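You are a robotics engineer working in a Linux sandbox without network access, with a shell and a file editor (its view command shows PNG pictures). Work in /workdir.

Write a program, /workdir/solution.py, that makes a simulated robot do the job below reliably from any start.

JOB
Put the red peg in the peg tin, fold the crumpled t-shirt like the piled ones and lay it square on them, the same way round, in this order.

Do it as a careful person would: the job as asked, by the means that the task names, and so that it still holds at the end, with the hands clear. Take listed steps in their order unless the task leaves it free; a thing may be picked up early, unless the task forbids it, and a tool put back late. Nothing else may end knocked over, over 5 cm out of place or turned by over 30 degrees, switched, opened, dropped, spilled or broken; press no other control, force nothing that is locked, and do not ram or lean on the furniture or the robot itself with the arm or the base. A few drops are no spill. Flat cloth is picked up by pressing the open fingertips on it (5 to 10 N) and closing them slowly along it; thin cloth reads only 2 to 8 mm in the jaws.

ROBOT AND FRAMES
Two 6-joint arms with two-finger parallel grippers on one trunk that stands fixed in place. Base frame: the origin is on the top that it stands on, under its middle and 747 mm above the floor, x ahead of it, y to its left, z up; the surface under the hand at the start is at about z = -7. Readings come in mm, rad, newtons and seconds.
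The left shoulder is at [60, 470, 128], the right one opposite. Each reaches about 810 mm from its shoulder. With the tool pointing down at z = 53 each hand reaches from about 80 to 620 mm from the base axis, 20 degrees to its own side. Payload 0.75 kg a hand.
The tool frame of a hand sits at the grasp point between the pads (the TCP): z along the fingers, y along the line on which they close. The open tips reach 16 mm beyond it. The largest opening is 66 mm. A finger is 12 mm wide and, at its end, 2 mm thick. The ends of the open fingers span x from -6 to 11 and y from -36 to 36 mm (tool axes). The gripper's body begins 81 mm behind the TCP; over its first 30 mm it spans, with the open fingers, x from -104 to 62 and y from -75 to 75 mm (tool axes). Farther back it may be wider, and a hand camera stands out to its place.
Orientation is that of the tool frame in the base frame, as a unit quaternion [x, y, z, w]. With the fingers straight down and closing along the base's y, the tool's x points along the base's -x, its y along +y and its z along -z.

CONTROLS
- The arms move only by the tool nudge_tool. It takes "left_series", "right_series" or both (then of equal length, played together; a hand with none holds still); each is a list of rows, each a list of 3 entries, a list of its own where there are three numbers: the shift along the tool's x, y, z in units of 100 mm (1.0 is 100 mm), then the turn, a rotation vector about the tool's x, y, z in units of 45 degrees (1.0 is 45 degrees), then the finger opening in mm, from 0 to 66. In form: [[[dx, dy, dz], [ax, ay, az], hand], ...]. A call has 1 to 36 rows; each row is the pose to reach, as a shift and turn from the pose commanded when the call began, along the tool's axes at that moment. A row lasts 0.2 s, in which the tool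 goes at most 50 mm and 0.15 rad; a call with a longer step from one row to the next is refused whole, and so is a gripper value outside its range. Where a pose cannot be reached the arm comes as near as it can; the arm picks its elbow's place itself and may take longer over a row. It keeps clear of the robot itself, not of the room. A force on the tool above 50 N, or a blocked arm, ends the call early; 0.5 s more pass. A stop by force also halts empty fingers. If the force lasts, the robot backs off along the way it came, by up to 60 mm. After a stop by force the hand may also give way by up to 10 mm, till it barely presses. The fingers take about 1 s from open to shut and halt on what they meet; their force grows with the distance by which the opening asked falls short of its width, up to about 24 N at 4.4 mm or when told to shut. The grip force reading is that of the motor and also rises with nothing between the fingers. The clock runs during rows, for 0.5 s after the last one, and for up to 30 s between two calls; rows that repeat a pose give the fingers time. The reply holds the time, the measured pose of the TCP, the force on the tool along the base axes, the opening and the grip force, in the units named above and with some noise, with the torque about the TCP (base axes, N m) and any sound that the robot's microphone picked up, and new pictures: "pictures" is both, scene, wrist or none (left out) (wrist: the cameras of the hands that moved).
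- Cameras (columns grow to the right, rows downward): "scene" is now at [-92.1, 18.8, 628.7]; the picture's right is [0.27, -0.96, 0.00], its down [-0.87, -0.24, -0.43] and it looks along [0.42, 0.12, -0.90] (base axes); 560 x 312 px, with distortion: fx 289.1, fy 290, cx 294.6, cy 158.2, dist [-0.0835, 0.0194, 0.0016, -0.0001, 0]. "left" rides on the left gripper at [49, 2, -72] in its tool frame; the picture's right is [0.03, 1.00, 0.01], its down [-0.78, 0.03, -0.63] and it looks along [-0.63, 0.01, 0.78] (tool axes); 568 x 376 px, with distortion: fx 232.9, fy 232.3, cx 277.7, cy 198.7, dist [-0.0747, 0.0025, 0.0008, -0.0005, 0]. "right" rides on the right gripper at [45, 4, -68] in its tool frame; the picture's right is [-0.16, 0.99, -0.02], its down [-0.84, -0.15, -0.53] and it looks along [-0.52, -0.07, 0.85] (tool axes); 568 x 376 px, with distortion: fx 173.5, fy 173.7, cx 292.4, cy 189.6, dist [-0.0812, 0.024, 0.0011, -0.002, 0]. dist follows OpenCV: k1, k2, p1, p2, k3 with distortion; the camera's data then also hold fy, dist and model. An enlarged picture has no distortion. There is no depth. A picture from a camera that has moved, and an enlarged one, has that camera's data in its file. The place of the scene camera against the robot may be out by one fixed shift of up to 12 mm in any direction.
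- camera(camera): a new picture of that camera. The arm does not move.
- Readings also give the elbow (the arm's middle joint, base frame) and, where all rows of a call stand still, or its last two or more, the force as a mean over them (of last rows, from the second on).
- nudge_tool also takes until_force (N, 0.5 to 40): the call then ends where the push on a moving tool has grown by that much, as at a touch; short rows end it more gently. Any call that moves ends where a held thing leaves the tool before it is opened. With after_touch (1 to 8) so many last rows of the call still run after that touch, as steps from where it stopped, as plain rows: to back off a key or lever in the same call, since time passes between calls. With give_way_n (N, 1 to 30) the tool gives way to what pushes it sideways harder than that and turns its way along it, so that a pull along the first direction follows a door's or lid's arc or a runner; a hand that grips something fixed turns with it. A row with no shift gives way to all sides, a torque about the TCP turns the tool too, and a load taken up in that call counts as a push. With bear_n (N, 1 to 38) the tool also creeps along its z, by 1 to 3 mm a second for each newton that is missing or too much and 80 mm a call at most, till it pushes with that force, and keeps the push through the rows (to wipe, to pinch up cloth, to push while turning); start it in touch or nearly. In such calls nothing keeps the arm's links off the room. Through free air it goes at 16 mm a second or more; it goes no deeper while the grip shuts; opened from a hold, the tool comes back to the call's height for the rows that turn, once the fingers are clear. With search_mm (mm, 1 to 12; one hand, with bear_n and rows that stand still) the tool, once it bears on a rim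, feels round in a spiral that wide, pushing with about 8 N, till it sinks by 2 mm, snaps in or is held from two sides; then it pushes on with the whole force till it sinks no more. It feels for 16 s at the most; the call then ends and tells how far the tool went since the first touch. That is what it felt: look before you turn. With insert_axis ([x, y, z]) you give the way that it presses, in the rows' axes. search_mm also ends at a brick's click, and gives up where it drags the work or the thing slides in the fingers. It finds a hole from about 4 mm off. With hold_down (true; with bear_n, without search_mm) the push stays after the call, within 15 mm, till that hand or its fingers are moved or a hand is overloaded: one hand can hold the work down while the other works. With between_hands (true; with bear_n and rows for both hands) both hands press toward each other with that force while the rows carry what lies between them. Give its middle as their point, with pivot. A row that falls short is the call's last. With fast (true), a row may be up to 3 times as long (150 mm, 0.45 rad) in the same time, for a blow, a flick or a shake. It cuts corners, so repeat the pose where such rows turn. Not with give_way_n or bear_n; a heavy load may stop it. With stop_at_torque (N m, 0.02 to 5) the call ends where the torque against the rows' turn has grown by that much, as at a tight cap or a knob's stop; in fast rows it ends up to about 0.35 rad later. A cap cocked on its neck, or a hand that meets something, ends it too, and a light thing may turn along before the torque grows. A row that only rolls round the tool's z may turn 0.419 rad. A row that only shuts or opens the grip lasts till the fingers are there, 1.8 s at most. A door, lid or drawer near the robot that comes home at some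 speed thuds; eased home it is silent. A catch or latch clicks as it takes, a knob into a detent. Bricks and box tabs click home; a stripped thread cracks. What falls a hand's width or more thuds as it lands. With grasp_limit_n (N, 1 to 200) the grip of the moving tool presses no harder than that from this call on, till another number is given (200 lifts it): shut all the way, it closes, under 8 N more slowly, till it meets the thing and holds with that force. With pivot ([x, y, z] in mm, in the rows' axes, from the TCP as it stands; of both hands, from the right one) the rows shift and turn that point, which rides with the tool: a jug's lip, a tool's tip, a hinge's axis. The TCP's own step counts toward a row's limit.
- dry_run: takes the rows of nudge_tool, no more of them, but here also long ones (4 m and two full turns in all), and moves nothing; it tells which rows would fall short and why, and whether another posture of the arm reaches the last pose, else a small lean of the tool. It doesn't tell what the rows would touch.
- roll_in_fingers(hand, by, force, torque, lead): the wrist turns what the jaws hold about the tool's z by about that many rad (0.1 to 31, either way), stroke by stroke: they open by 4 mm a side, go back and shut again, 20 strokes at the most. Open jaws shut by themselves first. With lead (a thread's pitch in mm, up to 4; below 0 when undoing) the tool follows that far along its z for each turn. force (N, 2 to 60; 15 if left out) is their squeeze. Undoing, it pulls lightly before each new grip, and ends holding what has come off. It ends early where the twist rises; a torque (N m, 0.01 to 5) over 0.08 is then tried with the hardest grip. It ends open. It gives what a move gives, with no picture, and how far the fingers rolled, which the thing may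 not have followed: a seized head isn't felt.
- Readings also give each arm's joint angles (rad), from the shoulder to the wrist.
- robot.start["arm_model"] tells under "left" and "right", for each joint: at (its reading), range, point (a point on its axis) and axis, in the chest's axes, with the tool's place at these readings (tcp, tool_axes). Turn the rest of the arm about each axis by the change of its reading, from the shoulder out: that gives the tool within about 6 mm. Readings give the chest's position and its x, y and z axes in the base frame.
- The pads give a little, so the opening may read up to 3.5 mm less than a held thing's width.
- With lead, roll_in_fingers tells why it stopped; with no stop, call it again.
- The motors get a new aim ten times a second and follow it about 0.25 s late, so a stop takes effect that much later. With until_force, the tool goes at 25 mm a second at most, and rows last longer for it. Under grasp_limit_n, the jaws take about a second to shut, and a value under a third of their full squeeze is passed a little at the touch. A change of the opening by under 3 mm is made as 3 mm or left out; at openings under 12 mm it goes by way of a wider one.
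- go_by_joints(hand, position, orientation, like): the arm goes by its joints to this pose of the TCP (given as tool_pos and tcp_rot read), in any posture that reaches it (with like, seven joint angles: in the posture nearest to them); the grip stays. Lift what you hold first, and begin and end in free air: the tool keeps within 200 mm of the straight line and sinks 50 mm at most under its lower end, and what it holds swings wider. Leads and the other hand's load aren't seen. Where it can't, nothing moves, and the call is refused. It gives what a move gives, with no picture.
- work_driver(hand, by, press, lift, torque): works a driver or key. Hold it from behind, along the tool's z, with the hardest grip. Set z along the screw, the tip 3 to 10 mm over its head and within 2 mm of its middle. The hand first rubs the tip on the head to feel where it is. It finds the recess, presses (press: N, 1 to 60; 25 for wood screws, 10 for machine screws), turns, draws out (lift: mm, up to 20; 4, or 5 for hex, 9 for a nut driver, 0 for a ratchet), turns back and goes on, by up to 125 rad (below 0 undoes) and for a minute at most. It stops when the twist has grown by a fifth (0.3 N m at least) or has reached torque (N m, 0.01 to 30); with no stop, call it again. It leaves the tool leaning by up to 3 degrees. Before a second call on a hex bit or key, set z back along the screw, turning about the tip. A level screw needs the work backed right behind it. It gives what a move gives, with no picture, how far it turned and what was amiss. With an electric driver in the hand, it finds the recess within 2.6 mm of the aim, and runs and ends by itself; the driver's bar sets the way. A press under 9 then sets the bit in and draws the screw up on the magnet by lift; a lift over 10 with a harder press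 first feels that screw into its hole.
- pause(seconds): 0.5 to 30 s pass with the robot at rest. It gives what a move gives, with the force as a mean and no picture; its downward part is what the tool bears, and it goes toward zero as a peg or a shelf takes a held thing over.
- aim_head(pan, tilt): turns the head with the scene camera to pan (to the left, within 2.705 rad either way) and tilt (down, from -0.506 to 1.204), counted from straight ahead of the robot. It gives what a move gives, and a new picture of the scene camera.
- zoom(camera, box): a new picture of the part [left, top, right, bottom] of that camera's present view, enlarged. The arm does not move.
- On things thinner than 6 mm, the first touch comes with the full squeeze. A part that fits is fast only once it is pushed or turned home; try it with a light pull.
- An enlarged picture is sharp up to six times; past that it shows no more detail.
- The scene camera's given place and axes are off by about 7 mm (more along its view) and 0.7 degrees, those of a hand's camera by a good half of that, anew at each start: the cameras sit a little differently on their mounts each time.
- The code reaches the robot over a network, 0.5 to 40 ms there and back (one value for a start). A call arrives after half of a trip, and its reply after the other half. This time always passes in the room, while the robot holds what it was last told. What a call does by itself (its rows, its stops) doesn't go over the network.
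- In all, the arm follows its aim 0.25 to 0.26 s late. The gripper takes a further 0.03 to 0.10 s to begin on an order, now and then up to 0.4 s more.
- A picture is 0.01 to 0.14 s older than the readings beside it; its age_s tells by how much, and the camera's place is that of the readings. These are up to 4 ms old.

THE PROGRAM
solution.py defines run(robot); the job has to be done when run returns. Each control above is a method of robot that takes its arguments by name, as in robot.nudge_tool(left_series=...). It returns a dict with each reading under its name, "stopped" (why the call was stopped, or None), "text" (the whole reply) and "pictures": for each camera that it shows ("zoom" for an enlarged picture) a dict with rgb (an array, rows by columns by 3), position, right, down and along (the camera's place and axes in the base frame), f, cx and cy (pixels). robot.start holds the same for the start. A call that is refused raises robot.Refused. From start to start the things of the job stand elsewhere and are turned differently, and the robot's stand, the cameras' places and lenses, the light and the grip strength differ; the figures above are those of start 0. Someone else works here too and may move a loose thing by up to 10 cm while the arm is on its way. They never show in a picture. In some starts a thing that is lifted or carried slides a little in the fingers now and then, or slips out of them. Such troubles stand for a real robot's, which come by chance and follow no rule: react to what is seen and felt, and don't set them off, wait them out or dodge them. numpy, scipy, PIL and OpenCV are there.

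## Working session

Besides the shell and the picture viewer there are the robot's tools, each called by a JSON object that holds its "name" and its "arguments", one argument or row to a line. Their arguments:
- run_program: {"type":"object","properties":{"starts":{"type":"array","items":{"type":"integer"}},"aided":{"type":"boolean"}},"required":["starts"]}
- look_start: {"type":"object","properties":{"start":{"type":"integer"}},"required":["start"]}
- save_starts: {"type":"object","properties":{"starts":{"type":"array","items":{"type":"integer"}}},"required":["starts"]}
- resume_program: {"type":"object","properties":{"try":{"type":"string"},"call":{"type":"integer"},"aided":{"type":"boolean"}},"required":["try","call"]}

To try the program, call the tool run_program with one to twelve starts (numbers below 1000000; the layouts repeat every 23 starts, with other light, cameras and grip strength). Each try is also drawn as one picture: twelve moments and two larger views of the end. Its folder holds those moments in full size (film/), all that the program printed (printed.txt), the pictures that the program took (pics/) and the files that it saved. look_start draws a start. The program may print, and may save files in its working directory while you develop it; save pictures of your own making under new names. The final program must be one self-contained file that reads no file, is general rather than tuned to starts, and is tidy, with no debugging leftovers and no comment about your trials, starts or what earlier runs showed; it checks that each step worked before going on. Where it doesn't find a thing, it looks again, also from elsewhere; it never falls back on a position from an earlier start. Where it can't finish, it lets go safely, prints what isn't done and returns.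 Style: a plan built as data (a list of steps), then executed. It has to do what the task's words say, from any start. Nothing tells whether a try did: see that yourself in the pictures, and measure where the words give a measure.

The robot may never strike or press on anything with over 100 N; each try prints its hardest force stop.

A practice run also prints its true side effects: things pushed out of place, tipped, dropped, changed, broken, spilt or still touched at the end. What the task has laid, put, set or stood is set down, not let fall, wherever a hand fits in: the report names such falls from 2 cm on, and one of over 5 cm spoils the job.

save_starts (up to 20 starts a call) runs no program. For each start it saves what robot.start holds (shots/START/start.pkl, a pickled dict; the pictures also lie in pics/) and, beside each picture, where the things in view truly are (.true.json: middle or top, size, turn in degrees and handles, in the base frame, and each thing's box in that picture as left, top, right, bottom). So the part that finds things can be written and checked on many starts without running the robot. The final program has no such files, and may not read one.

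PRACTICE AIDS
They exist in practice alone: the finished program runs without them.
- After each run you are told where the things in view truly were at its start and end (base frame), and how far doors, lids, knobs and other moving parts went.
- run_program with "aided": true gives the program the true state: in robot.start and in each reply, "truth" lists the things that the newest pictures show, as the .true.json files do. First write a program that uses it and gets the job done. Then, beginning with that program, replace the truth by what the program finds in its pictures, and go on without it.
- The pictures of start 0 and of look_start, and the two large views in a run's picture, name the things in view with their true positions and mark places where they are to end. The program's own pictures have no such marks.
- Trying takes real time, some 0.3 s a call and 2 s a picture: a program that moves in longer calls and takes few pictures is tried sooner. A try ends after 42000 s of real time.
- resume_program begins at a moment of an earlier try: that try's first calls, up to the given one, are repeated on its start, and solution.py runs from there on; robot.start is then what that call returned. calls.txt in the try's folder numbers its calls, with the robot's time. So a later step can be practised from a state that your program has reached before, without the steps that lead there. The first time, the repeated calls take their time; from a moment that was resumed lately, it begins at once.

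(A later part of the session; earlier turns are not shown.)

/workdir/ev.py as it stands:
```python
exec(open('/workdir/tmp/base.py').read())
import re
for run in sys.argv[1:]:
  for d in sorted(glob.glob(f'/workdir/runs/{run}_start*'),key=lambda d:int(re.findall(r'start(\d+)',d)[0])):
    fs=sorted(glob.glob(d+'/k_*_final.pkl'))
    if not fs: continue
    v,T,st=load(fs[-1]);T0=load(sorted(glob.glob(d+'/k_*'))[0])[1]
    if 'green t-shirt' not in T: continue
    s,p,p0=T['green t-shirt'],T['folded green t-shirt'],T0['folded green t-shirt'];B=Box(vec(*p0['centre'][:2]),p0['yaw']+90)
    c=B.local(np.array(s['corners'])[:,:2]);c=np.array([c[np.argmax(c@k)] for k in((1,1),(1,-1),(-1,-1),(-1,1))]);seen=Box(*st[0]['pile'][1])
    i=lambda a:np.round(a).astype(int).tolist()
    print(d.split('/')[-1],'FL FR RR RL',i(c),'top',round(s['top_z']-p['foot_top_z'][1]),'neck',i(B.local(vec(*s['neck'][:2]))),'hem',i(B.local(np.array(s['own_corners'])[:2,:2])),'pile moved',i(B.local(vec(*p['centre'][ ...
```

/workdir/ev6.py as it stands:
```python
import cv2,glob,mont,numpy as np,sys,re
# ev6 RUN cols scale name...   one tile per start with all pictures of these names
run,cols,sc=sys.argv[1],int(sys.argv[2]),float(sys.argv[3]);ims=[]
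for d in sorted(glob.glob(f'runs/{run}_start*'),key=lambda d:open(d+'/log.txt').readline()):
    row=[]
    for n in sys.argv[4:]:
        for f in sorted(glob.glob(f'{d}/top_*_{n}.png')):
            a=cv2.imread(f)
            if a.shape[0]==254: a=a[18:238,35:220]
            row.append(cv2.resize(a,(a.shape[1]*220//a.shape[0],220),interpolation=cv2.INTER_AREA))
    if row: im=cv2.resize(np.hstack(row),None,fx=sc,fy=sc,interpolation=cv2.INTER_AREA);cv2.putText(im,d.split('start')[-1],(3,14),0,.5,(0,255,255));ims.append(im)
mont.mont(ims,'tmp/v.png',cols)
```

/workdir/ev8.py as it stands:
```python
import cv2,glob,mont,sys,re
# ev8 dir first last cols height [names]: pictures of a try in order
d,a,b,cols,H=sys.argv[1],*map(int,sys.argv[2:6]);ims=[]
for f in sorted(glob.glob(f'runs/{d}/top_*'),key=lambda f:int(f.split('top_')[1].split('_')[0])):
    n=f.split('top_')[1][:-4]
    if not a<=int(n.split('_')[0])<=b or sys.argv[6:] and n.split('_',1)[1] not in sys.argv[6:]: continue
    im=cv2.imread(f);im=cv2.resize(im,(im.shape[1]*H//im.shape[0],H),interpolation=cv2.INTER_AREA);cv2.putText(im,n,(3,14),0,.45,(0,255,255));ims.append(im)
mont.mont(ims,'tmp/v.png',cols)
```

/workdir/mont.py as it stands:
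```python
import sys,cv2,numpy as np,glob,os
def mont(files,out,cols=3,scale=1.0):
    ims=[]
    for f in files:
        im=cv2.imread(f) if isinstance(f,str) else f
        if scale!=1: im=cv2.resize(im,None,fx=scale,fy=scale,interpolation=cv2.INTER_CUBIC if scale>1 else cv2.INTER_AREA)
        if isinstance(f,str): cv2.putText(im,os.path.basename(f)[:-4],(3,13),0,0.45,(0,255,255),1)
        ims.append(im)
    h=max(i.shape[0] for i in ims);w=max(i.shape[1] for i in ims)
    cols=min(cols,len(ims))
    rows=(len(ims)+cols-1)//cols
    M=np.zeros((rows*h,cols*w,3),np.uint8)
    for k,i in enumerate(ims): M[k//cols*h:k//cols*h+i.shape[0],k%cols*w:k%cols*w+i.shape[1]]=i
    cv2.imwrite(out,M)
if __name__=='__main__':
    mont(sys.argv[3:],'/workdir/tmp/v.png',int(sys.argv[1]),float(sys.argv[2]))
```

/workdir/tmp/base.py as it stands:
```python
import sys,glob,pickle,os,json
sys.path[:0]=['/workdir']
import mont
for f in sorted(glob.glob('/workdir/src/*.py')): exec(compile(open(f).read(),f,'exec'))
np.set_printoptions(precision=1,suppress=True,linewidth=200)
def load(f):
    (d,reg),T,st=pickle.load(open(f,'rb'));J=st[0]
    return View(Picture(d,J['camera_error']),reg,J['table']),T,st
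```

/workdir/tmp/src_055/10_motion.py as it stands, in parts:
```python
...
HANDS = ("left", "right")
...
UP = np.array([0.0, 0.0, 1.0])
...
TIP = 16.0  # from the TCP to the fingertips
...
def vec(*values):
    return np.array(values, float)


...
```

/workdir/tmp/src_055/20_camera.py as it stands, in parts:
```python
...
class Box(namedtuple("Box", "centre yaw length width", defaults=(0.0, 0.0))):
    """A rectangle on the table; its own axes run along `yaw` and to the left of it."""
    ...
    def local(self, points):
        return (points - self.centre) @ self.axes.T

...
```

{"name": "run_program", "arguments": {
  "starts": [506,507,509,510,511,512,514,515,516,517,518,521],
  "aided": true
}}

```text
start 506: the program ran to its end; ended at 304 s after 185 calls; force stops 0; side effects: none; picture: runs/055_start506/film.png
truly, at the start (base frame, mm): red peg middle [97.0, -35.0, 1.0], turned 22.0 degrees; peg tin top [259.0, -184.0, -3.0], turned -94.0 degrees; green t-shirt middle [123.0, 217.0, 18.0], its own corners (two of the hem, then the upper outer ends) [[137.0, 205.0, -6.0], [124.0, 270.0, -6.0], [116.0, 312.0, -2.0], [160.0, 126.0, -6.0]], the middle of its top edge [160.0, 326.0, -6.0], 24% lying open; blue peg middle [279.0, -161.0, 5.0], turned -94.0 degrees; peg tin middle [259.0, -184.0, 10.0], turned -94.0 degrees; folded green t-shirt middle [36.0, -235.0, 24.0], turned -93.0 degrees; folded green t-shirt middle [47.0, -231.0, 3.0], turned -95.0 degrees; washing basket middle [462.0, 547.0, 30.0], turned 11.0 degrees
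truly, at the end (base frame, mm): red peg middle [262.0, -204.0, 5.0], turned 85.0 degrees; peg tin top [265.0, -181.0, -3.0], turned -94.0 degrees; green t-shirt middle [16.0, -227.0, 47.0], its own corners (two of the hem, then the upper outer ends) [[86.0, -221.0, 42.0], [69.0, -213.0, 40.0], [72.0, -196.0, 36.0], [27.0, -254.0, 47.0]], the middle of its top edge [137.0, -231.0, 37.0], 30% lying open; washing basket middle [462.0, 547.0, 30.0], turned 11.0 degrees; peg tin middle [265.0, -181.0, 10.0], turned -94.0 degrees; blue peg middle [286.0, -159.0, 5.0], turned -94.0 degrees; folded green t-shirt middle [36.0, -235.0, 24.0], turned -93.0 degrees; folded green t-shirt middle [47.0, -231.0, 3.0], turned -95.0 degrees

start 507: the program ran to its end; ended at 348 s after 198 calls; force stops 0; side effects: none; picture: runs/055_start507/film.png
truly, at the start (base frame, mm): red peg middle [273.0, 62.0, 6.0], turned -23.0 degrees; peg tin top [337.0, -160.0, 1.0], turned -117.0 degrees; green t-shirt middle [82.0, 176.0, 23.0], its own corners (two of the hem, then the upper outer ends) [[96.0, 164.0, -1.0], [85.0, 230.0, -1.0], [77.0, 271.0, 3.0], [118.0, 84.0, -1.0]], the middle of its top edge [122.0, 284.0, -1.0], 24% lying open; blue peg middle [366.0, -145.0, 9.0], turned -117.0 degrees; peg tin middle [337.0, -160.0, 14.0], turned -117.0 degrees; washing basket middle [464.0, 498.0, 31.0], turned 42.0 degrees; folded green t-shirt middle [8.0, -235.0, 29.0], turned -95.0 degrees; folded green t-shirt middle [18.0, -234.0, 8.0], turned -98.0 degrees
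truly, at the end (base frame, mm): red peg middle [327.0, -164.0, 9.0], turned -119.0 degrees; peg tin top [335.0, -159.0, 1.0], turned -118.0 degrees; green t-shirt middle [1.0, -234.0, 51.0], its own corners (two of the hem, then the upper outer ends) [[106.0, -194.0, 41.0], [77.0, -225.0, 41.0], [40.0, -208.0, 40.0], [11.0, -276.0, 57.0]], the middle of its top edge [109.0, -245.0, 43.0], 28% lying open; washing basket middle [461.0, 504.0, 31.0], turned 40.0 degrees; peg tin middle [335.0, -159.0, 14.0], turned -118.0 degrees; blue peg middle [366.0, -145.0, 9.0], turned -113.0 degrees; folded green t-shirt middle [8.0, -235.0, 29.0], turned -95.0 degrees; folded green t-shirt middle [18.0, -234.0, 8.0], turned -98.0 degrees

start 509: the program ran to its end; ended at 340 s after 207 calls; force stops 0; side effects: none; picture: runs/055_start509/film.png
truly, at the start (base frame, mm): red peg middle [388.0, 44.0, 0.0], turned -123.0 degrees; peg tin top [232.0, -255.0, -4.0], turned -103.0 degrees; green t-shirt middle [171.0, 202.0, 18.0], its own corners (two of the hem, then the upper outer ends) [[189.0, 197.0, -7.0], [150.0, 251.0, -7.0], [125.0, 285.0, -3.0], [244.0, 135.0, -7.0]], the middle of its top edge [160.0, 316.0, -6.0], 24% lying open; blue peg middle [255.0, -235.0, 5.0], turned -103.0 degrees; peg tin middle [232.0, -255.0, 11.0], turned -103.0 degrees; folded green t-shirt middle [20.0, -204.0, 23.0], turned -93.0 degrees; folded green t-shirt middle [31.0, -200.0, 2.0], turned -96.0 degrees
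truly, at the end (base frame, mm): red peg middle [228.0, -270.0, 5.0], turned -104.0 degrees; peg tin top [236.0, -257.0, -4.0], turned -104.0 degrees; green t-shirt middle [1.0, -203.0, 45.0], its own corners (two of the hem, then the upper outer ends) [[60.0, -198.0, 45.0], [43.0, -208.0, 39.0], [49.0, -167.0, 35.0], [39.0, -248.0, 45.0]], the middle of its top edge [116.0, -227.0, 44.0], 30% lying open; peg tin middle [236.0, -257.0, 11.0], turned -104.0 degrees; washing basket middle [457.0, 578.0, 25.0], turned -13.0 degrees; blue peg middle [264.0, -237.0, 5.0], turned -106.0 degrees; folded green t-shirt middle [20.0, -204.0, 23.0], turned -93.0 degrees; folded green t-shirt middle [31.0, -200.0, 2.0], turned -96.0 degrees
check_packet: the shirt's rear edge is 26 mm off the pile's

start 510: the program ran to its end; ended at 305 s after 186 calls; force stops 0; side effects: none; picture: runs/055_start510/film.png
truly, at the start (base frame, mm): red peg middle [286.0, 109.0, 3.0], turned 86.0 degrees; peg tin top [311.0, -159.0, -1.0], turned -94.0 degrees; green t-shirt middle [151.0, 206.0, 20.0], its own corners (two of the hem, then the upper outer ends) [[170.0, 207.0, -4.0], [116.0, 246.0, -4.0], [82.0, 271.0, 0.0], [240.0, 164.0, -4.0]], the middle of its top edge [105.0, 311.0, -4.0], 24% lying open; blue peg middle [332.0, -136.0, 8.0], turned -94.0 degrees; peg tin middle [311.0, -159.0, 13.0], turned -94.0 degrees; folded green t-shirt middle [35.0, -241.0, 26.0], turned -91.0 degrees; folded green t-shirt middle [45.0, -239.0, 5.0], turned -93.0 degrees
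truly, at the end (base frame, mm): red peg middle [311.0, -180.0, 8.0], turned 87.0 degrees; peg tin top [311.0, -157.0, -1.0], turned -94.0 degrees; green t-shirt middle [10.0, -245.0, 49.0], its own corners (two of the hem, then the upper outer ends) [[68.0, -241.0, 52.0], [51.0, -228.0, 42.0], [60.0, -176.0, 39.0], [53.0, -279.0, 44.0]], the middle of its top edge [129.0, -259.0, 40.0], 27% lying open; washing basket middle [414.0, 529.0, 30.0], turned 35.0 degrees; peg tin middle [311.0, -157.0, 13.0], turned -94.0 degrees; blue peg middle [334.0, -135.0, 8.0], turned -93.0 degrees; folded green t-shirt middle [35.0, -241.0, 26.0], turned -91.0 degrees; folded green t-shirt middle [45.0, -239.0, 5.0], turned -93.0 degrees
check_packet: the shirt's rear edge is 20 mm off the pile's

start 511: the program ran to its end; ended at 374 s after 215 calls; force stops 0; side effects: none; picture: runs/055_start511/film.png
truly, at the start (base frame, mm): red peg middle [129.0, -20.0, 0.0], turned 166.0 degrees; peg tin top [283.0, -207.0, -4.0], turned -105.0 degrees; green t-shirt middle [121.0, 207.0, 18.0], its own corners (two of the hem, then the upper outer ends) [[136.0, 195.0, -7.0], [122.0, 260.0, -7.0], [113.0, 301.0, -3.0], [160.0, 116.0, -7.0]], the middle of its top edge [158.0, 316.0, -6.0], 24% lying open; blue peg middle [307.0, -189.0, 4.0], turned -105.0 degrees; peg tin middle [283.0, -207.0, 9.0], turned -105.0 degrees; folded green t-shirt middle [39.0, -248.0, 23.0], turned -84.0 degrees; folded green t-shirt middle [50.0, -242.0, 2.0], turned -86.0 degrees
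truly, at the end (base frame, mm): red peg middle [269.0, -226.0, 4.0], turned -104.0 degrees; peg tin top [282.0, -207.0, -4.0], turned -105.0 degrees; green t-shirt middle [29.0, -244.0, 47.0], its own corners (two of the hem, then the upper outer ends) [[88.0, -236.0, 58.0], [30.0, -226.0, 44.0], [93.0, -201.0, 39.0], [70.0, -276.0, 56.0]], the middle of its top edge [145.0, -227.0, 36.0], 28% lying open; washing basket middle [364.0, 581.0, 27.0], turned -55.0 degrees; peg tin middle [282.0, -207.0, 9.0], turned -105.0 degrees; blue peg middle [308.0, -189.0, 4.0], turned -102.0 degrees; folded green t-shirt middle [40.0, -249.0, 23.0], turned -83.0 degrees; folded green t-shirt middle [52.0, -242.0, 2.0], turned -85.0 degrees

start 512: the program ran to its end; ended at 325 s after 198 calls; force stops 0; side effects: none; picture: runs/055_start512/film.png
truly, at the start (base frame, mm): red peg middle [101.0, 33.0, 4.0], turned -149.0 degrees; peg tin top [231.0, -192.0, 1.0], turned -62.0 degrees; green t-shirt middle [137.0, 202.0, 22.0], its own corners (two of the hem, then the upper outer ends) [[155.0, 204.0, -2.0], [99.0, 240.0, -2.0], [63.0, 262.0, 2.0], [229.0, 167.0, -2.0]], the middle of its top edge [84.0, 304.0, -2.0], 24% lying open; blue peg middle [235.0, -159.0, 9.0], turned -62.0 degrees; peg tin middle [231.0, -192.0, 15.0], turned -62.0 degrees; washing basket middle [375.0, 583.0, 32.0], turned 6.0 degrees; folded green t-shirt middle [-1.0, -191.0, 28.0], turned -85.0 degrees; folded green t-shirt middle [10.0, -185.0, 7.0], turned -87.0 degrees
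truly, at the end (base frame, mm): red peg middle [245.0, -221.0, 9.0], turned -60.0 degrees; peg tin top [231.0, -192.0, 1.0], turned -62.0 degrees; green t-shirt middle [-4.0, -184.0, 49.0], its own corners (two of the hem, then the upper outer ends) [[74.0, -148.0, 40.0], [87.0, -207.0, 44.0], [50.0, -142.0, 40.0], [11.0, -209.0, 52.0]], the middle of its top edge [97.0, -169.0, 41.0], 28% lying open; washing basket middle [375.0, 583.0, 32.0], turned 6.0 degrees; peg tin middle [231.0, -192.0, 15.0], turned -62.0 degrees; blue peg middle [235.0, -159.0, 9.0], turned -62.0 degrees; folded green t-shirt middle [-1.0, -191.0, 28.0], turned -85.0 degrees; folded green t-shirt middle [10.0, -185.0, 7.0], turned -87.0 degrees

start 514: the program ran to its end; ended at 321 s after 183 calls; force stops 0; side effects: none; picture: runs/055_start514/film.png
truly, at the start (base frame, mm): red peg middle [147.0, -29.0, 1.0], turned -46.0 degrees; peg tin top [306.0, -216.0, -3.0], turned -92.0 degrees; green t-shirt middle [196.0, 206.0, 19.0], its own corners (two of the hem, then the upper outer ends) [[213.0, 198.0, -5.0], [183.0, 258.0, -5.0], [164.0, 295.0, -1.0], [257.0, 128.0, -6.0]], the middle of its top edge [203.0, 321.0, -5.0], 24% lying open; blue peg middle [326.0, -192.0, 5.0], turned -92.0 degrees; peg tin middle [306.0, -216.0, 10.0], turned -92.0 degrees; folded green t-shirt middle [67.0, -242.0, 25.0], turned -87.0 degrees; folded green t-shirt middle [80.0, -236.0, 3.0], turned -90.0 degrees
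truly, at the end (base frame, mm): red peg middle [304.0, -231.0, 5.0], turned 89.0 degrees; peg tin top [307.0, -216.0, -3.0], turned -92.0 degrees; green t-shirt middle [63.0, -242.0, 47.0], its own corners (two of the hem, then the upper outer ends) [[130.0, -184.0, 41.0], [140.0, -261.0, 40.0], [100.0, -204.0, 37.0], [122.0, -243.0, 41.0]], the middle of its top edge [178.0, -236.0, 38.0], 30% lying open; peg tin middle [307.0, -216.0, 10.0], turned -92.0 degrees; washing basket middle [438.0, 610.0, 31.0], turned 1.0 degrees; blue peg middle [330.0, -191.0, 5.0], turned -87.0 degrees; folded green t-shirt middle [69.0, -251.0, 25.0], turned -87.0 degrees; folded green t-shirt middle [81.0, -244.0, 3.0], turned -89.0 degrees

start 515: the program ran to its end; ended at 304 s after 184 calls; force stops 0; side effects: none; picture: runs/055_start515/film.png
truly, at the start (base frame, mm): red peg middle [252.0, 42.0, 6.0], turned -20.0 degrees; peg tin top [318.0, -135.0, 3.0], turned -61.0 degrees; green t-shirt middle [198.0, 171.0, 24.0], its own corners (two of the hem, then the upper outer ends) [[216.0, 168.0, 0.0], [170.0, 217.0, 0.0], [141.0, 247.0, 4.0], [279.0, 114.0, -1.0]], the middle of its top edge [171.0, 283.0, 0.0], 24% lying open; blue peg middle [322.0, -102.0, 10.0], turned -61.0 degrees; peg tin middle [318.0, -135.0, 16.0], turned -61.0 degrees; folded green t-shirt middle [57.0, -188.0, 30.0], turned -90.0 degrees; folded green t-shirt middle [67.0, -184.0, 9.0], turned -92.0 degrees; washing basket middle [497.0, 622.0, 32.0], turned 2.0 degrees
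truly, at the end (base frame, mm): red peg middle [325.0, -161.0, 10.0], turned 124.0 degrees; peg tin top [319.0, -136.0, 3.0], turned -58.0 degrees; green t-shirt middle [45.0, -184.0, 51.0], its own corners (two of the hem, then the upper outer ends) [[133.0, -148.0, 42.0], [118.0, -184.0, 45.0], [91.0, -142.0, 41.0], [43.0, -217.0, 54.0]], the middle of its top edge [163.0, -181.0, 42.0], 29% lying open; washing basket middle [497.0, 622.0, 32.0], turned 2.0 degrees; peg tin middle [319.0, -136.0, 16.0], turned -58.0 degrees; folded green t-shirt middle [57.0, -188.0, 30.0], turned -89.0 degrees; blue peg middle [324.0, -100.0, 10.0], turned -55.0 degrees; folded green t-shirt middle [67.0, -184.0, 9.0], turned -92.0 degrees

start 516: the program ran to its end; ended at 322 s after 175 calls; force stops 0; side effects: none; picture: runs/055_start516/film.png
truly, at the start (base frame, mm): red peg middle [281.0, -25.0, 6.0], turned 29.0 degrees; peg tin top [361.0, -244.0, 3.0], turned -70.0 degrees; green t-shirt middle [112.0, 202.0, 24.0], its own corners (two of the hem, then the upper outer ends) [[126.0, 190.0, 0.0], [116.0, 256.0, 0.0], [109.0, 297.0, 4.0], [147.0, 110.0, -1.0]], the middle of its top edge [154.0, 310.0, 0.0], 23% lying open; blue peg middle [371.0, -212.0, 10.0], turned -70.0 degrees; peg tin middle [361.0, -244.0, 16.0], turned -70.0 degrees; folded green t-shirt middle [51.0, -199.0, 30.0], turned -93.0 degrees; folded green t-shirt middle [61.0, -197.0, 9.0], turned -95.0 degrees
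truly, at the end (base frame, mm): red peg middle [362.0, -263.0, 10.0], turned -72.0 degrees; peg tin top [361.0, -244.0, 3.0], turned -70.0 degrees; green t-shirt middle [40.0, -199.0, 52.0], its own corners (two of the hem, then the upper outer ends) [[109.0, -195.0, 45.0], [101.0, -195.0, 43.0], [75.0, -159.0, 43.0], [75.0, -218.0, 60.0]], the middle of its top edge [152.0, -211.0, 42.0], 28% lying open; washing basket middle [460.0, 520.0, 33.0], turned -22.0 degrees; peg tin middle [361.0, -244.0, 16.0], turned -70.0 degrees; blue peg middle [371.0, -212.0, 10.0], turned -70.0 degrees; folded green t-shirt middle [51.0, -199.0, 30.0], turned -93.0 degrees; folded green t-shirt middle [61.0, -197.0, 9.0], turned -95.0 degrees

start 517: the program ran to its end; ended at 481 s after 285 calls; force stops 0; side effects: none; picture: runs/055_start517/film.png
truly, at the start (base frame, mm): red peg middle [401.0, 53.0, 4.0], turned -153.0 degrees; peg tin top [301.0, -204.0, 1.0], turned -103.0 degrees; green t-shirt middle [113.0, 150.0, 22.0], its own corners (two of the hem, then the upper outer ends) [[131.0, 145.0, -2.0], [90.0, 198.0, -2.0], [64.0, 231.0, 2.0], [188.0, 85.0, -3.0]], the middle of its top edge [97.0, 264.0, -2.0], 24% lying open; blue peg middle [325.0, -184.0, 8.0], turned -103.0 degrees; peg tin middle [301.0, -204.0, 14.0], turned -103.0 degrees; folded green t-shirt middle [54.0, -195.0, 28.0], turned -96.0 degrees; folded green t-shirt middle [64.0, -195.0, 7.0], turned -98.0 degrees
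truly, at the end (base frame, mm): red peg middle [295.0, -225.0, 8.0], turned -98.0 degrees; peg tin top [301.0, -202.0, 1.0], turned -103.0 degrees; green t-shirt middle [304.0, 97.0, 4.0], its own corners (two of the hem, then the upper outer ends) [[151.0, 241.0, 15.0], [147.0, -45.0, 15.0], [440.0, -46.0, 17.0], [426.0, 231.0, 20.0]], the middle of its top edge [481.0, 109.0, 1.0], 77% lying open; washing basket middle [470.0, 549.0, 30.0], turned 23.0 degrees; peg tin middle [301.0, -202.0, 14.0], turned -103.0 degrees; blue peg middle [326.0, -183.0, 8.0], turned -103.0 degrees; folded green t-shirt middle [54.0, -195.0, 28.0], turned -96.0 degrees; folded green t-shirt middle [64.0, -195.0, 7.0], turned -98.0 degrees
turn_face_up: the fingers did not take up the cloth
fold_in_half: the shirt does not lie flat

start 518: the program ran to its end; ended at 375 s after 201 calls; force stops 0; side effects: none; picture: runs/055_start518/film.png
truly, at the start (base frame, mm): red peg middle [110.0, 3.0, 6.0], turned 65.0 degrees; peg tin top [325.0, -128.0, 3.0], turned -77.0 degrees; green t-shirt middle [135.0, 174.0, 24.0], its own corners (two of the hem, then the upper outer ends) [[151.0, 166.0, 0.0], [125.0, 227.0, 0.0], [108.0, 266.0, 4.0], [191.0, 93.0, 0.0]], the middle of its top edge [149.0, 289.0, 0.0], 24% lying open; blue peg middle [339.0, -97.0, 10.0], turned -77.0 degrees; peg tin middle [325.0, -128.0, 15.0], turned -77.0 degrees; folded green t-shirt middle [32.0, -235.0, 30.0], turned -97.0 degrees; folded green t-shirt middle [42.0, -234.0, 9.0], turned -100.0 degrees; washing basket middle [495.0, 568.0, 34.0], turned 11.0 degrees
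truly, at the end (base frame, mm): red peg middle [323.0, -144.0, 10.0], turned 104.0 degrees; peg tin top [325.0, -128.0, 3.0], turned -77.0 degrees; green t-shirt middle [263.0, 142.0, 7.0], its own corners (two of the hem, then the upper outer ends) [[195.0, 308.0, 1.0], [423.0, 104.0, 0.0], [431.0, 97.0, 23.0], [85.0, 284.0, 0.0]], the middle of its top edge [333.0, 233.0, 2.0], 51% lying open; washing basket middle [495.0, 568.0, 34.0], turned 11.0 degrees; peg tin middle [325.0, -128.0, 15.0], turned -77.0 degrees; folded green t-shirt middle [32.0, -235.0, 30.0], turned -97.0 degrees; folded green t-shirt middle [42.0, -234.0, 9.0], turned -100.0 degrees; blue peg middle [340.0, -96.0, 10.0], turned -74.0 degrees

start 521: the program ran to its end; ended at 398 s after 234 calls; force stops 0; side effects: none; picture: runs/055_start521/film.png
truly, at the start (base frame, mm): red peg middle [279.0, 18.0, 7.0], turned 104.0 degrees; peg tin top [349.0, -167.0, 3.0], turned -108.0 degrees; green t-shirt middle [159.0, 192.0, 24.0], its own corners (two of the hem, then the upper outer ends) [[177.0, 184.0, 0.0], [146.0, 243.0, 0.0], [127.0, 281.0, 4.0], [221.0, 114.0, 0.0]], the middle of its top edge [166.0, 306.0, 0.0], 24% lying open; blue peg middle [376.0, -151.0, 11.0], turned -108.0 degrees; peg tin middle [349.0, -167.0, 16.0], turned -108.0 degrees; folded green t-shirt middle [54.0, -225.0, 30.0], turned -89.0 degrees; folded green t-shirt middle [64.0, -222.0, 9.0], turned -92.0 degrees; washing basket middle [461.0, 556.0, 37.0], turned -3.0 degrees
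truly, at the end (base frame, mm): red peg middle [347.0, -179.0, 11.0], turned 71.0 degrees; peg tin top [350.0, -168.0, 3.0], turned -108.0 degrees; green t-shirt middle [293.0, 120.0, 6.0], its own corners (two of the hem, then the upper outer ends) [[151.0, 249.0, 28.0], [128.0, -16.0, 17.0], [393.0, -67.0, 12.0], [396.0, 353.0, 5.0]], the middle of its top edge [455.0, 115.0, 1.0], 84% lying open; washing basket middle [461.0, 556.0, 37.0], turned -3.0 degrees; peg tin middle [350.0, -168.0, 16.0], turned -108.0 degrees; blue peg middle [382.0, -152.0, 11.0], turned -104.0 degrees; folded green t-shirt middle [54.0, -225.0, 30.0], turned -89.0 degrees; folded green t-shirt middle [64.0, -222.0, 9.0], turned -92.0 degrees
turn_face_up: the fingers did not take up the cloth
fold_in_half: the shirt does not lie flat
```

```bash
cd /workdir; python3 ev.py 055 | cut -c10-170; for d in runs/055_start*; do echo $d; grep -h '^   length\|^   drape\|^   overhang\|TROU\|^   pat' $d/log.txt | sed 's/np.float64//g' | cut -c1-100; done; python3 tmp/t22.py 055 | cut -c1-90; python3 ev6.py 055 2 0.8 laid final
```

```text
506 FL FR RR RL [[88, 104], [97, -90], [-117, -74], [-116, 90]] top 39 neck [101, 9] hem [[49, 17], [32, 24]] pile moved [0, 0] 0.0 seen [1, 2] 0 {'cap': 330}
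507 FL FR RR RL [[99, 89], [99, -92], [-108, -62], [-107, 88]] top 42 neck [101, -1] hem [[94, 49], [68, 16]] pile moved [0, 0] 0.0 seen [4, 4] 0 {'cap': 330}
509 FL FR RR RL [[108, 81], [93, -87], [-116, -82], [-119, 90]] top 38 neck [97, -18] hem [[40, 8], [23, -3]] pile moved [0, 0] 0.0 seen [1, 0] 0 {'cap': 330}
510 FL FR RR RL [[88, 76], [103, -90], [-131, -69], [-122, 67]] top 41 neck [94, -16] hem [[33, 1], [16, 13]] pile moved [0, 0] 0.0 seen [-6, -13] 0 {'cap': 330}
511 FL FR RR RL [[95, 106], [118, -56], [-117, -59], [-115, 75]] top 36 neck [108, 10] hem [[50, 7], [-7, 23]] pile moved [1, -1] 1.0 seen [-1, 2] 0 {'cap': 330}
512 FL FR RR RL [[91, 101], [110, -88], [-104, -64], [-114, 87]] top 32 neck [100, 13] hem [[78, 36], [86, -24]] pile moved [0, 0] 0.0 seen [2, 1] 0 {'cap': 330}
514 FL FR RR RL [[102, 100], [111, -95], [-97, -92], [-107, 71]] top 45 neck [111, 0] hem [[66, 55], [72, -23]] pile moved [2, -9] 0.0 seen [4, 0] 0 {'cap': 330}
515 FL FR RR RL [[96, 95], [105, -93], [-114, -70], [-105, 93]] top 41 neck [106, 7] hem [[76, 40], [61, 4]] pile moved [0, 0] 1.0 seen [2, 0] 0 {'cap': 330}
516 FL FR RR RL [[99, 91], [103, -88], [-103, -81], [-102, 90]] top 38 neck [101, -7] hem [[58, 7], [50, 7]] pile moved [0, 0] 0.0 seen [1, 2] 0 {'cap': 330}
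runs/055_start506
   length 240 49
   drape [ 72. -56.  10.] over [ 5. -6. -6.] [5.5, 4.1]
   overhang {'front': -5, 'rear': 19, 'right': 4, 'left': 6} [-5.  2.]
   pat before 90.89984004238877 59.89984004238877
   pat after 80.89984004238877 54.89984004238877
runs/055_start507
   length 223 52
   drape [ 72. -56.  10.] over [ 7. -2. -4.] [5.1, 4.6]
   overhang {'front': -5, 'rear': -4, 'right': 5, 'left': 5} [-12.  -3.]
   pat before 92.69971188417745 54.69971188417744
   pat after 82.69971188417745 52.69971188417744
runs/055_start509
   length 246 54
   drape [ 72. -56.  10.] over [14.  2. -1.] [3.6, 6.1]
   drape [ 93. -52.   9.] over [ -3. -14.   8.] [3.6, 5.8]
   drape [ 89. -74.  17.] over [ -3.   4. -14.] [3.6, 5.8]
   overhang {'front': 0, 'rear': 26, 'right': 5, 'left': 4} [-7.  3.]
TROUBLE check_packet the shirt's rear edge is 26 mm off the pile's
   pat before 87.79987203493447 55.79987203493447
   pat after 79.79987203493447 52.79987203493447
runs/055_start510
   length 233 48
   drape [ 72. -56.  10.] over [17. 14. -2.] [4.2, 4.5]
   drape [ 98. -35.   8.] over [ 1.  2. -1.] [4.2, 4.0]
   overhang {'front': -2, 'rear': 20, 'right': 3, 'left': 10} [-11. -24.]
TROUBLE check_packet the shirt's rear edge is 20 mm off the pile's
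   pat before 89.19987199705594 58.19987199705593
   pat after 84.19987199705594 56.19987199705593
runs/055_start511
   length 233 51
   drape [ 72. -56.  10.] over [ 1. 17.  4.] [4.5, 3.8]
   drape [ 74. -31.  14.] over [ 4. 21.  3.] [4.5, 3.4]
   drape [80.  1. 16.] over [-7. -8.  6.] [4.3, 3.2]
   overhang {'front': 5, 'rear': 9, 'right': -2, 'left': 14} [ 9. -2.]
   pat before 88.0998401735715 60.0998401735715
   pat after 78.0998401735715 55.0998401735715
runs/055_start512
   length 225 50
   drape [ 72. -56.  10.] over [ -6. -11.  -5.] [5.5, 6.2]
   drape [ 62. -73.   5.] over [-5. -5. -0.] [5.5, 4.8]
   overhang {'front': 0, 'rear': -2, 'right': -5, 'left': 9} [-9.  6.]
   pat before 80.9999359634992 55.9999359634992
   pat after 73.9999359634992 52.9999359634992
runs/055_start514
   length 240 52
   drape [ 72. -56.  10.] over [-0.  3.  3.] [6.6, 6.6]
   overhang {'front': 5, 'rear': -1, 'right': 3, 'left': 13} [-2.  4.]
   pat before 92.69958376732593 56.69958376732593
   pat after 86.69958376732593 53.69958376732593
runs/055_start515
   length 229 47
   drape [ 72. -56.  10.] over [ 0. -2.  1.] [5.4, 3.8]
   overhang {'front': 2, 'rear': 1, 'right': 0, 'left': 4} [-13.  -2.]
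   pat before 92.599840043828 53.599840043828
   pat after 81.599840043828 51.599840043828
runs/055_start516
   length 233 53
   drape [ 72. -56.  10.] over [1. 2. 2.] [4.2, 4.6]
   overhang {'front': 0, 'rear': 10, 'right': 1, 'left': 3} [-1.  5.]
   pat before 82.09987194788279 56.09987194788279
   pat after 80.09987194788279 54.09987194788279
runs/055_start517
TROUBLE turn_face_up the fingers did not take up the cloth
TROUBLE fold_in_half the shirt does not lie flat
runs/055_start518
runs/055_start521
TROUBLE turn_face_up the fingers did not take up the cloth
TROUBLE fold_in_half the shirt does not lie flat
506 halved: print[-13,0] neck[95,12] hem[[16,159],[48,-121]] fold[-120,-122,-121] | n4 p6 
507 halved: print[-22,0] neck[86,0] hem[[80,127],[52,-136]] fold[-111,-113,-112] | n-1 p2 
509 halved: print[-10,0] neck[101,-3] hem[[44,174],[23,-111]] fold[-123,-127,-122] | n-16 
510 halved: print[-17,0] neck[96,0] hem[[19,163],[84,-138]] fold[-116,-118,-116] | n-14 p-
511 halved: print[-16,0] neck[96,0] hem[[21,165],[72,-122]] fold[-117,-120,-116] | n14 p4 
512 halved: print[-21,0] neck[91,17] hem[[60,160],[61,-125]] fold[-112,-115,-112] | n10 p6
514 halved: print[-13,0] neck[102,-7] hem[[59,166],[34,-124]] fold[-120,-121,-120] | n7 p9
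515 halved: print[-18,0] neck[100,10] hem[[70,156],[27,-117]] fold[-115,-116,-115] | n8 pN
516 halved: print[-16,0] neck[95,-4] hem[[43,174],[72,-133]] fold[-117,-117,-116] | n-6 pN
```

View /workdir/tmp/v.png

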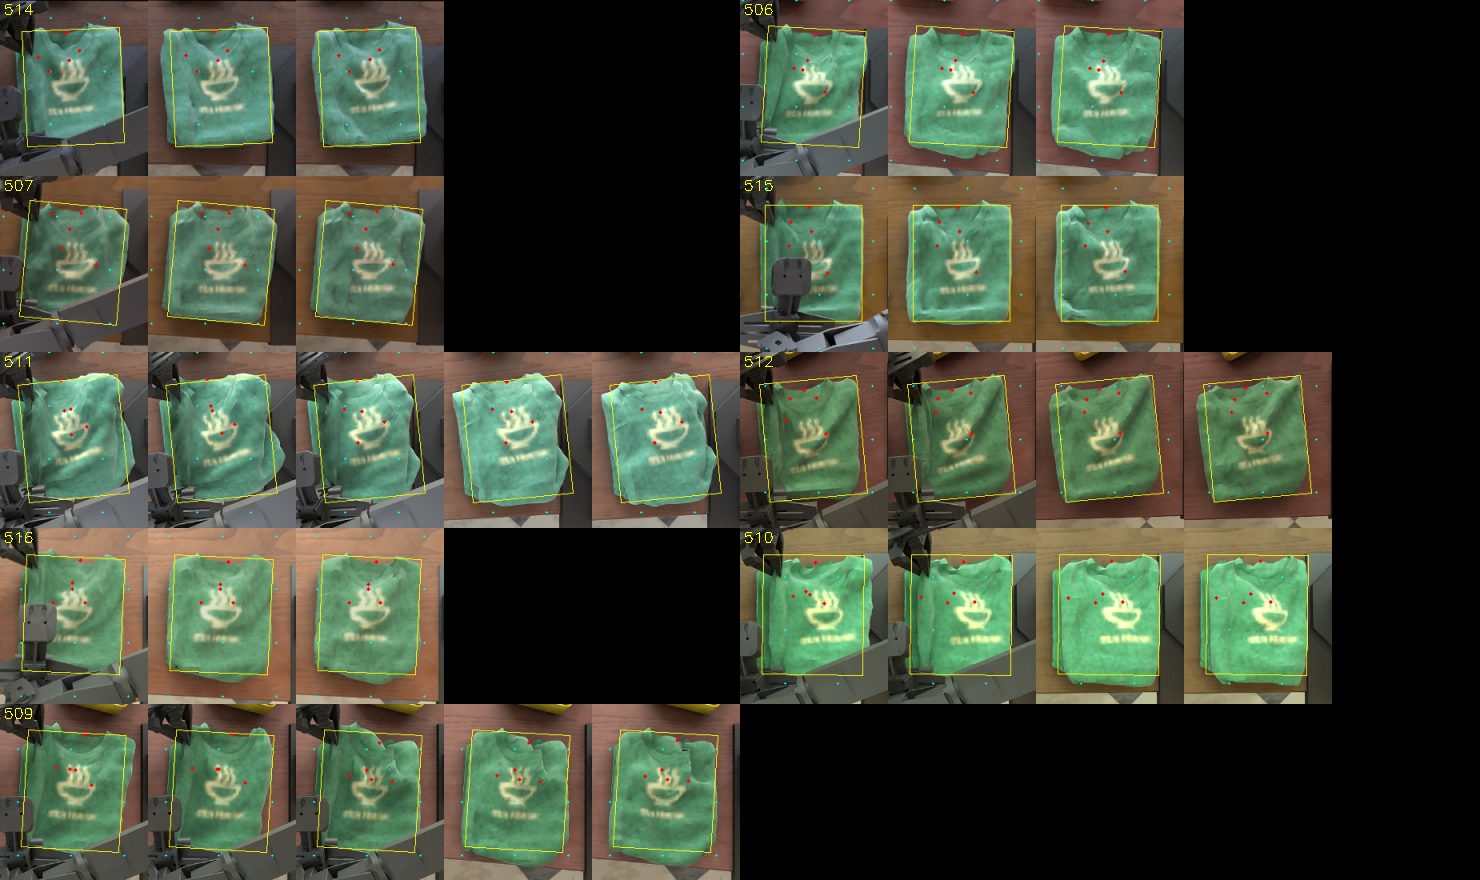

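```bash
cd /workdir; cat > tmp/t25.py <<'E'
exec(open('/workdir/tmp/base.py').read())
R=[]
for d in sorted(glob.glob(f'/workdir/runs/{sys.argv[1]}_start*')):
    ks=sorted(glob.glob(d+'/k_*'),key=lambda f:int(f.split('/k_')[-1].split('_')[0]))
    for n,f in enumerate(ks[:-1]):
        if 'halfhang' not in f: continue
        g=lambda f:pickle.load(open(f,'rb'))[1:]
        T0,s0=g(ks[n-1]);T1,s1=g(f);T2,s2=g(ks[n+1]);F=Box(*s1[0]['shirt'][1]);tab=s1[0]['table']
        c=lambda T:np.array(T['green t-shirt']['own_corners'])[:2]
        r=s1[3];hz=[(r[h+'_tool_pos']+TIP*Rotation.from_quat(r[h+'_tcp_rot']).apply(UP))[2] for h in HANDS]
        R.append([int(d.split('/')[-1][:3]),int(d.split('start')[-1]),*c(T0)[:,0],*(c(T0)[:,2]-tab),*(hz-c(T1)[:,2]),np.mean(hz)-T1['green t-shirt']['neck'][2],*F.local(c(T2)[:,:2])[:,0],F.local(vec(*T2['green t-shirt']['neck'][:2]))[0]]);break
print('run start flatx flatz hanglen(L,R,neck) laid(L,R,neck)');print(np.array(R).round().astype(int))
E
python3 tmp/t25.py '05[45]'
```

```text
run start flatx flatz hanglen(L,R,neck) laid(L,R,neck)
[[ 54 483 102 132  23   7 186 191 190 198 186 211]
 [ 54 484 135  94  18  15 199 198 182 199 196 196]
 [ 54 485 136 144  17  16 188 192 198 195 184 225]
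 [ 54 486 146 135  12  22 169 172 198 141 160 222]
 [ 54 489 131 135   7   8 186 195 192 179 201 217]
 [ 54 490 133 138   7  24 184 187 185 193 190 212]
 [ 54 491 150 132  10  30 190 194 195 183 190 219]
 [ 54 492 134 137  15   5 191 180 190 202 175 219]
 [ 54 493 116 139  20   8 198 199 170 203 191 185]
 [ 54 496 143 121  15  15 185 193 189 195 195 218]
 [ 55 506 133 127  24  28 174 184 209 147 177 229]
 [ 55 507 101  73  33  18 200 187 190 194 172 205]
 [ 55 509  83  76  33  18 168 175 207 161 160 233]
 [ 55 510 146 134  17  21 175 182 183 142 203 217]
 [ 55 511 153 147  17  22 176 198 202 133 193 212]
 [ 55 512 119 138  14  10 173 184 191 181 183 213]
 [ 55 514 141 135  12  30 173 183 203 175 162 226]
 [ 55 515 132 140  26   7 194 169 196 196 145 223]
 [ 55 516 133 136  21  21 170 197 196 142 200 215]]
```

```bash
cd /workdir; python3 ev8.py 055_start517 5 20 8 230; cp tmp/v.png tmp/v1.png; python3 ev8.py 055_start518 5 12 8 230;  cp tmp/v.png tmp/v2.png; python3 ev8.py 055_start521 5 20 8 230; python3 -c "
import cv2,mont,numpy as np
L=[cv2.imread(f'tmp/{n}.png') for n in('v1','v2','v')];w=max(a.shape[1] for a in L)
a=np.vstack([np.pad(a,((0,0),(0,w-a.shape[1]),(0,0))) for a in L]);print(a.shape);cv2.imwrite('tmp/v.png',cv2.resize(a,None,fx=.75,fy=.75,interpolation=cv2.INTER_AREA))"
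```

```text
(1150, 2008, 3)
```

View /workdir/tmp/v.png

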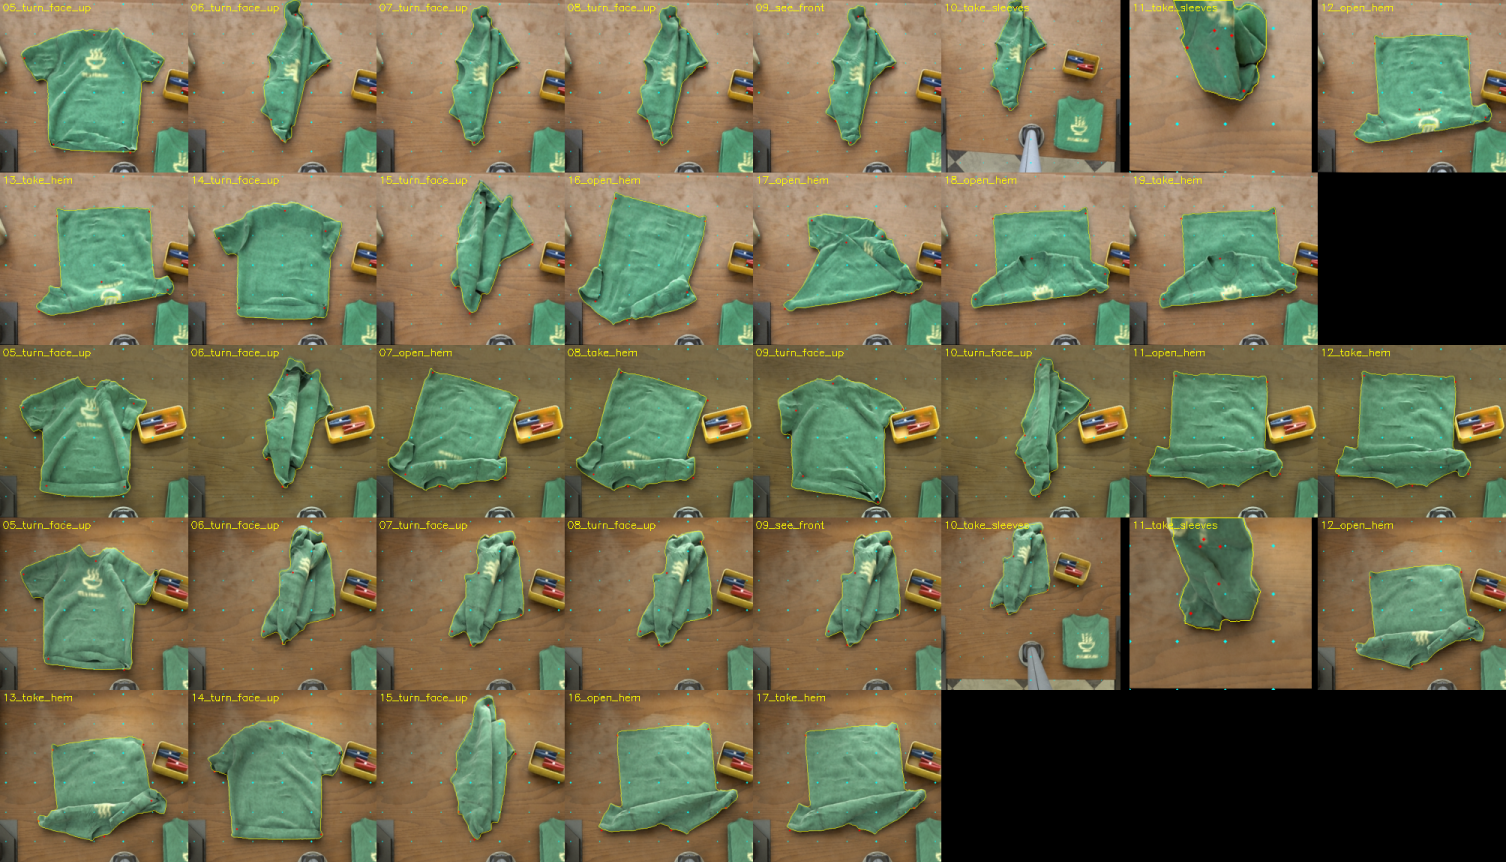

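```bash
cd /workdir; for d in runs/055_start*; do echo $d $(awk '/== locate_pile/{f=1} /== take_crease/{f=0} f' $d/log.txt | grep -B2 bite | grep -o ' o[0-9.]*\|bite .'); done; for s in 514 506; do grep -A16 'pat before' runs/055_start$s/log.txt | cut -c1-90; done; grep -B3 bite runs/055_start517/log.txt | awk 'NR>20&&NR<40' | cut -c1-130
```

```text
runs/055_start506 o6.2 o6.2 o5.8 o6.0 bite 3
runs/055_start507 o6.5 o6.4 o6.2 o6.3 bite 3
runs/055_start509 o5.8 o6.5 o5.0 o6.5 bite 3
runs/055_start510 o4.5 o6.5 o4.5 o6.5 bite 3
runs/055_start511 o4.1 o4.0 o4.1 o4.0 bite 3 o4.7 o4.7 bite 2
runs/055_start512 o6.5 o6.5 o6.5 o6.5 bite 3
runs/055_start514 o4.4 o7.4 o4.0 o7.3 bite 3 o7.7 o7.5 bite 2
runs/055_start515 o6.2 o4.3 o5.9 o4.3 bite 3
runs/055_start516 o4.6 o6.5 o4.6 o6.1 bite 3
runs/055_start517
runs/055_start518
runs/055_start521
   pat before 92.69958376732593 56.69958376732593
#164 t=284.6 pat r[ 126 -298   85] o56.0 F[1 1 4] 
#165 t=287.9 bear>press r[ 127 -295   43] o55.9 F[ 1 -1  9] 
#166 t=288.9 pat r[ 123 -304  103] o56.0 F[ 1 -2 -5] 
#167 t=290.4 pat r[  16 -303   82] o56.0 F[1 2 4] 
#168 t=293.8 bear>press r[  15 -300   46] o56.0 F[ 0  1 12] 
#169 t=294.7 pat r[  17 -308  107] o56.0 F[ 2 -1 -5] 
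#170 t=296.0 pat r[  -1 -244   83] o56.0 F[0 2 4] 
#171 t=299.4 bear>press r[  -2 -240   41] o56.0 F[ 0  0 17] 
#172 t=300.3 pat r[   0 -250   97] o56.0 F[ 1  0 -5] 
#173 t=301.6 pat r[  10 -188   82] o56.0 F[-2  1  4] 
#174 t=304.9 bear>press r[   9 -185   45] o56.1 F[-1 -1 15] 
#175 t=305.9 pat r[  11 -193  101] o56.0 F[ 2  0 -5] 
#176 t=309.0 pat>park r[ 291 -441  179] o56.0 F[-6  0 -5] 
   pat after 86.69958376732593 53.69958376732593
   shirt final [[130, -184, 41], [140, -261, 40], [100, -204, 37], [122, -243, 41], [178, 
#179 t=314.3 inspect l[271 -71 106] o66.0 F[ 2 -2  4] 
   pat before 90.89984004238877 59.89984004238877
#166 t=267.8 pat r[  86 -294   85] o55.7 F[1 0 4] 
#167 t=271.1 bear>press r[  86 -292   42] o55.7 F[2 1 6] 
#168 t=272.1 pat r[  85 -299  103] o55.7 F[-2  0 -5] 
#169 t=273.6 pat r[ -21 -287   81] o55.7 F[2 1 4] 
#170 t=276.9 bear>press r[ -22 -284   44] o55.7 F[ 0  0 12] 
#171 t=277.8 pat r[ -19 -292  104] o55.7 F[-2  0 -3] 
#172 t=279.1 pat r[ -34 -226   81] o55.7 F[0 0 2] 
#173 t=282.4 bear>press r[ -34 -225   43] o55.7 F[-2 -1 12] 
#174 t=283.4 pat r[ -32 -231  100] o55.7 F[ 0  0 -5] 
#175 t=284.7 pat r[ -15 -174   82] o55.7 F[-2  1  3] 
#176 t=288.0 bear>press r[ -16 -171   44] o55.7 F[-1 -1 12] 
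#177 t=288.9 pat r[ -13 -178   99] o55.7 F[-1  0 -3] 
#178 t=292.4 pat>park r[ 294 -438  178] o55.7 F[-5 -1 -3] 
   pat after 80.89984004238877 54.89984004238877
   shirt final [[86, -221, 42], [69, -213, 40], [72, -196, 36], [27, -254, 47], [137, -231
#181 t=297.7 inspect l[239 -63 106] o65.8 F[0 0 3] 
#102 t=149.0 bear>press r[464 -17   2] o41.0 F[ 0 -2 10] 
#103 t=151.8 take_hem>pinch r[461 -13   1] o2.5 F[-1  0  8] 
#104 t=152.9 take_hem>pinch r[454 -22   3] o2.5 F[-5 -4 -4] 
   bite 1 {'right': 2.5}
--
#109 t=160.4 bear>press r[455 -20   2] o41.0 F[ 4  5 12] 
#110 t=163.1 take_hem>pinch r[451 -15   1] o2.9 F[-4 -2 10] 
#111 t=164.2 take_hem>pinch r[444 -25   2] o2.9 F[-2 -2 -3] 
   bite 0 {'right': 2.9}
--
#125 t=189.3 bear>press r[ 407 -107    2] o35.6 F[0 1 9] 
#126 t=190.4 pinch_sleeves>pinch l[421 312  -4] o2.3 F[ 2 -2 12] r[ 407 -108    1] o2.3 F[0 0 8] 
#127 t=191.5 pinch_sleeves>pinch l[414 319   7] o2.3 F[-1 -1 -6] r[ 401 -115    7] o2.3 F[ 0  1 -6] 
   bite 3 {'left': 2.3, 'right': 2.3}
--
#136 t=212.9 bear>press r[162  97   8] o35.8 F[ 2 14  8] 
#137 t=214.6 pinch_sleeves>pinch l[606  80   6] o0.0 F[10 -4  7] r[155  97   6] o4.1 F[ 1 13  8] 
#138 t=215.7 pinch_sleeves>pinch l[583  67   6] o0.0 F[-3  2 -4] r[155  88  12] o4.0 F[ 0  1 -4] 
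   bite 3 {'left': 0.0, 'right': 4.0}
```

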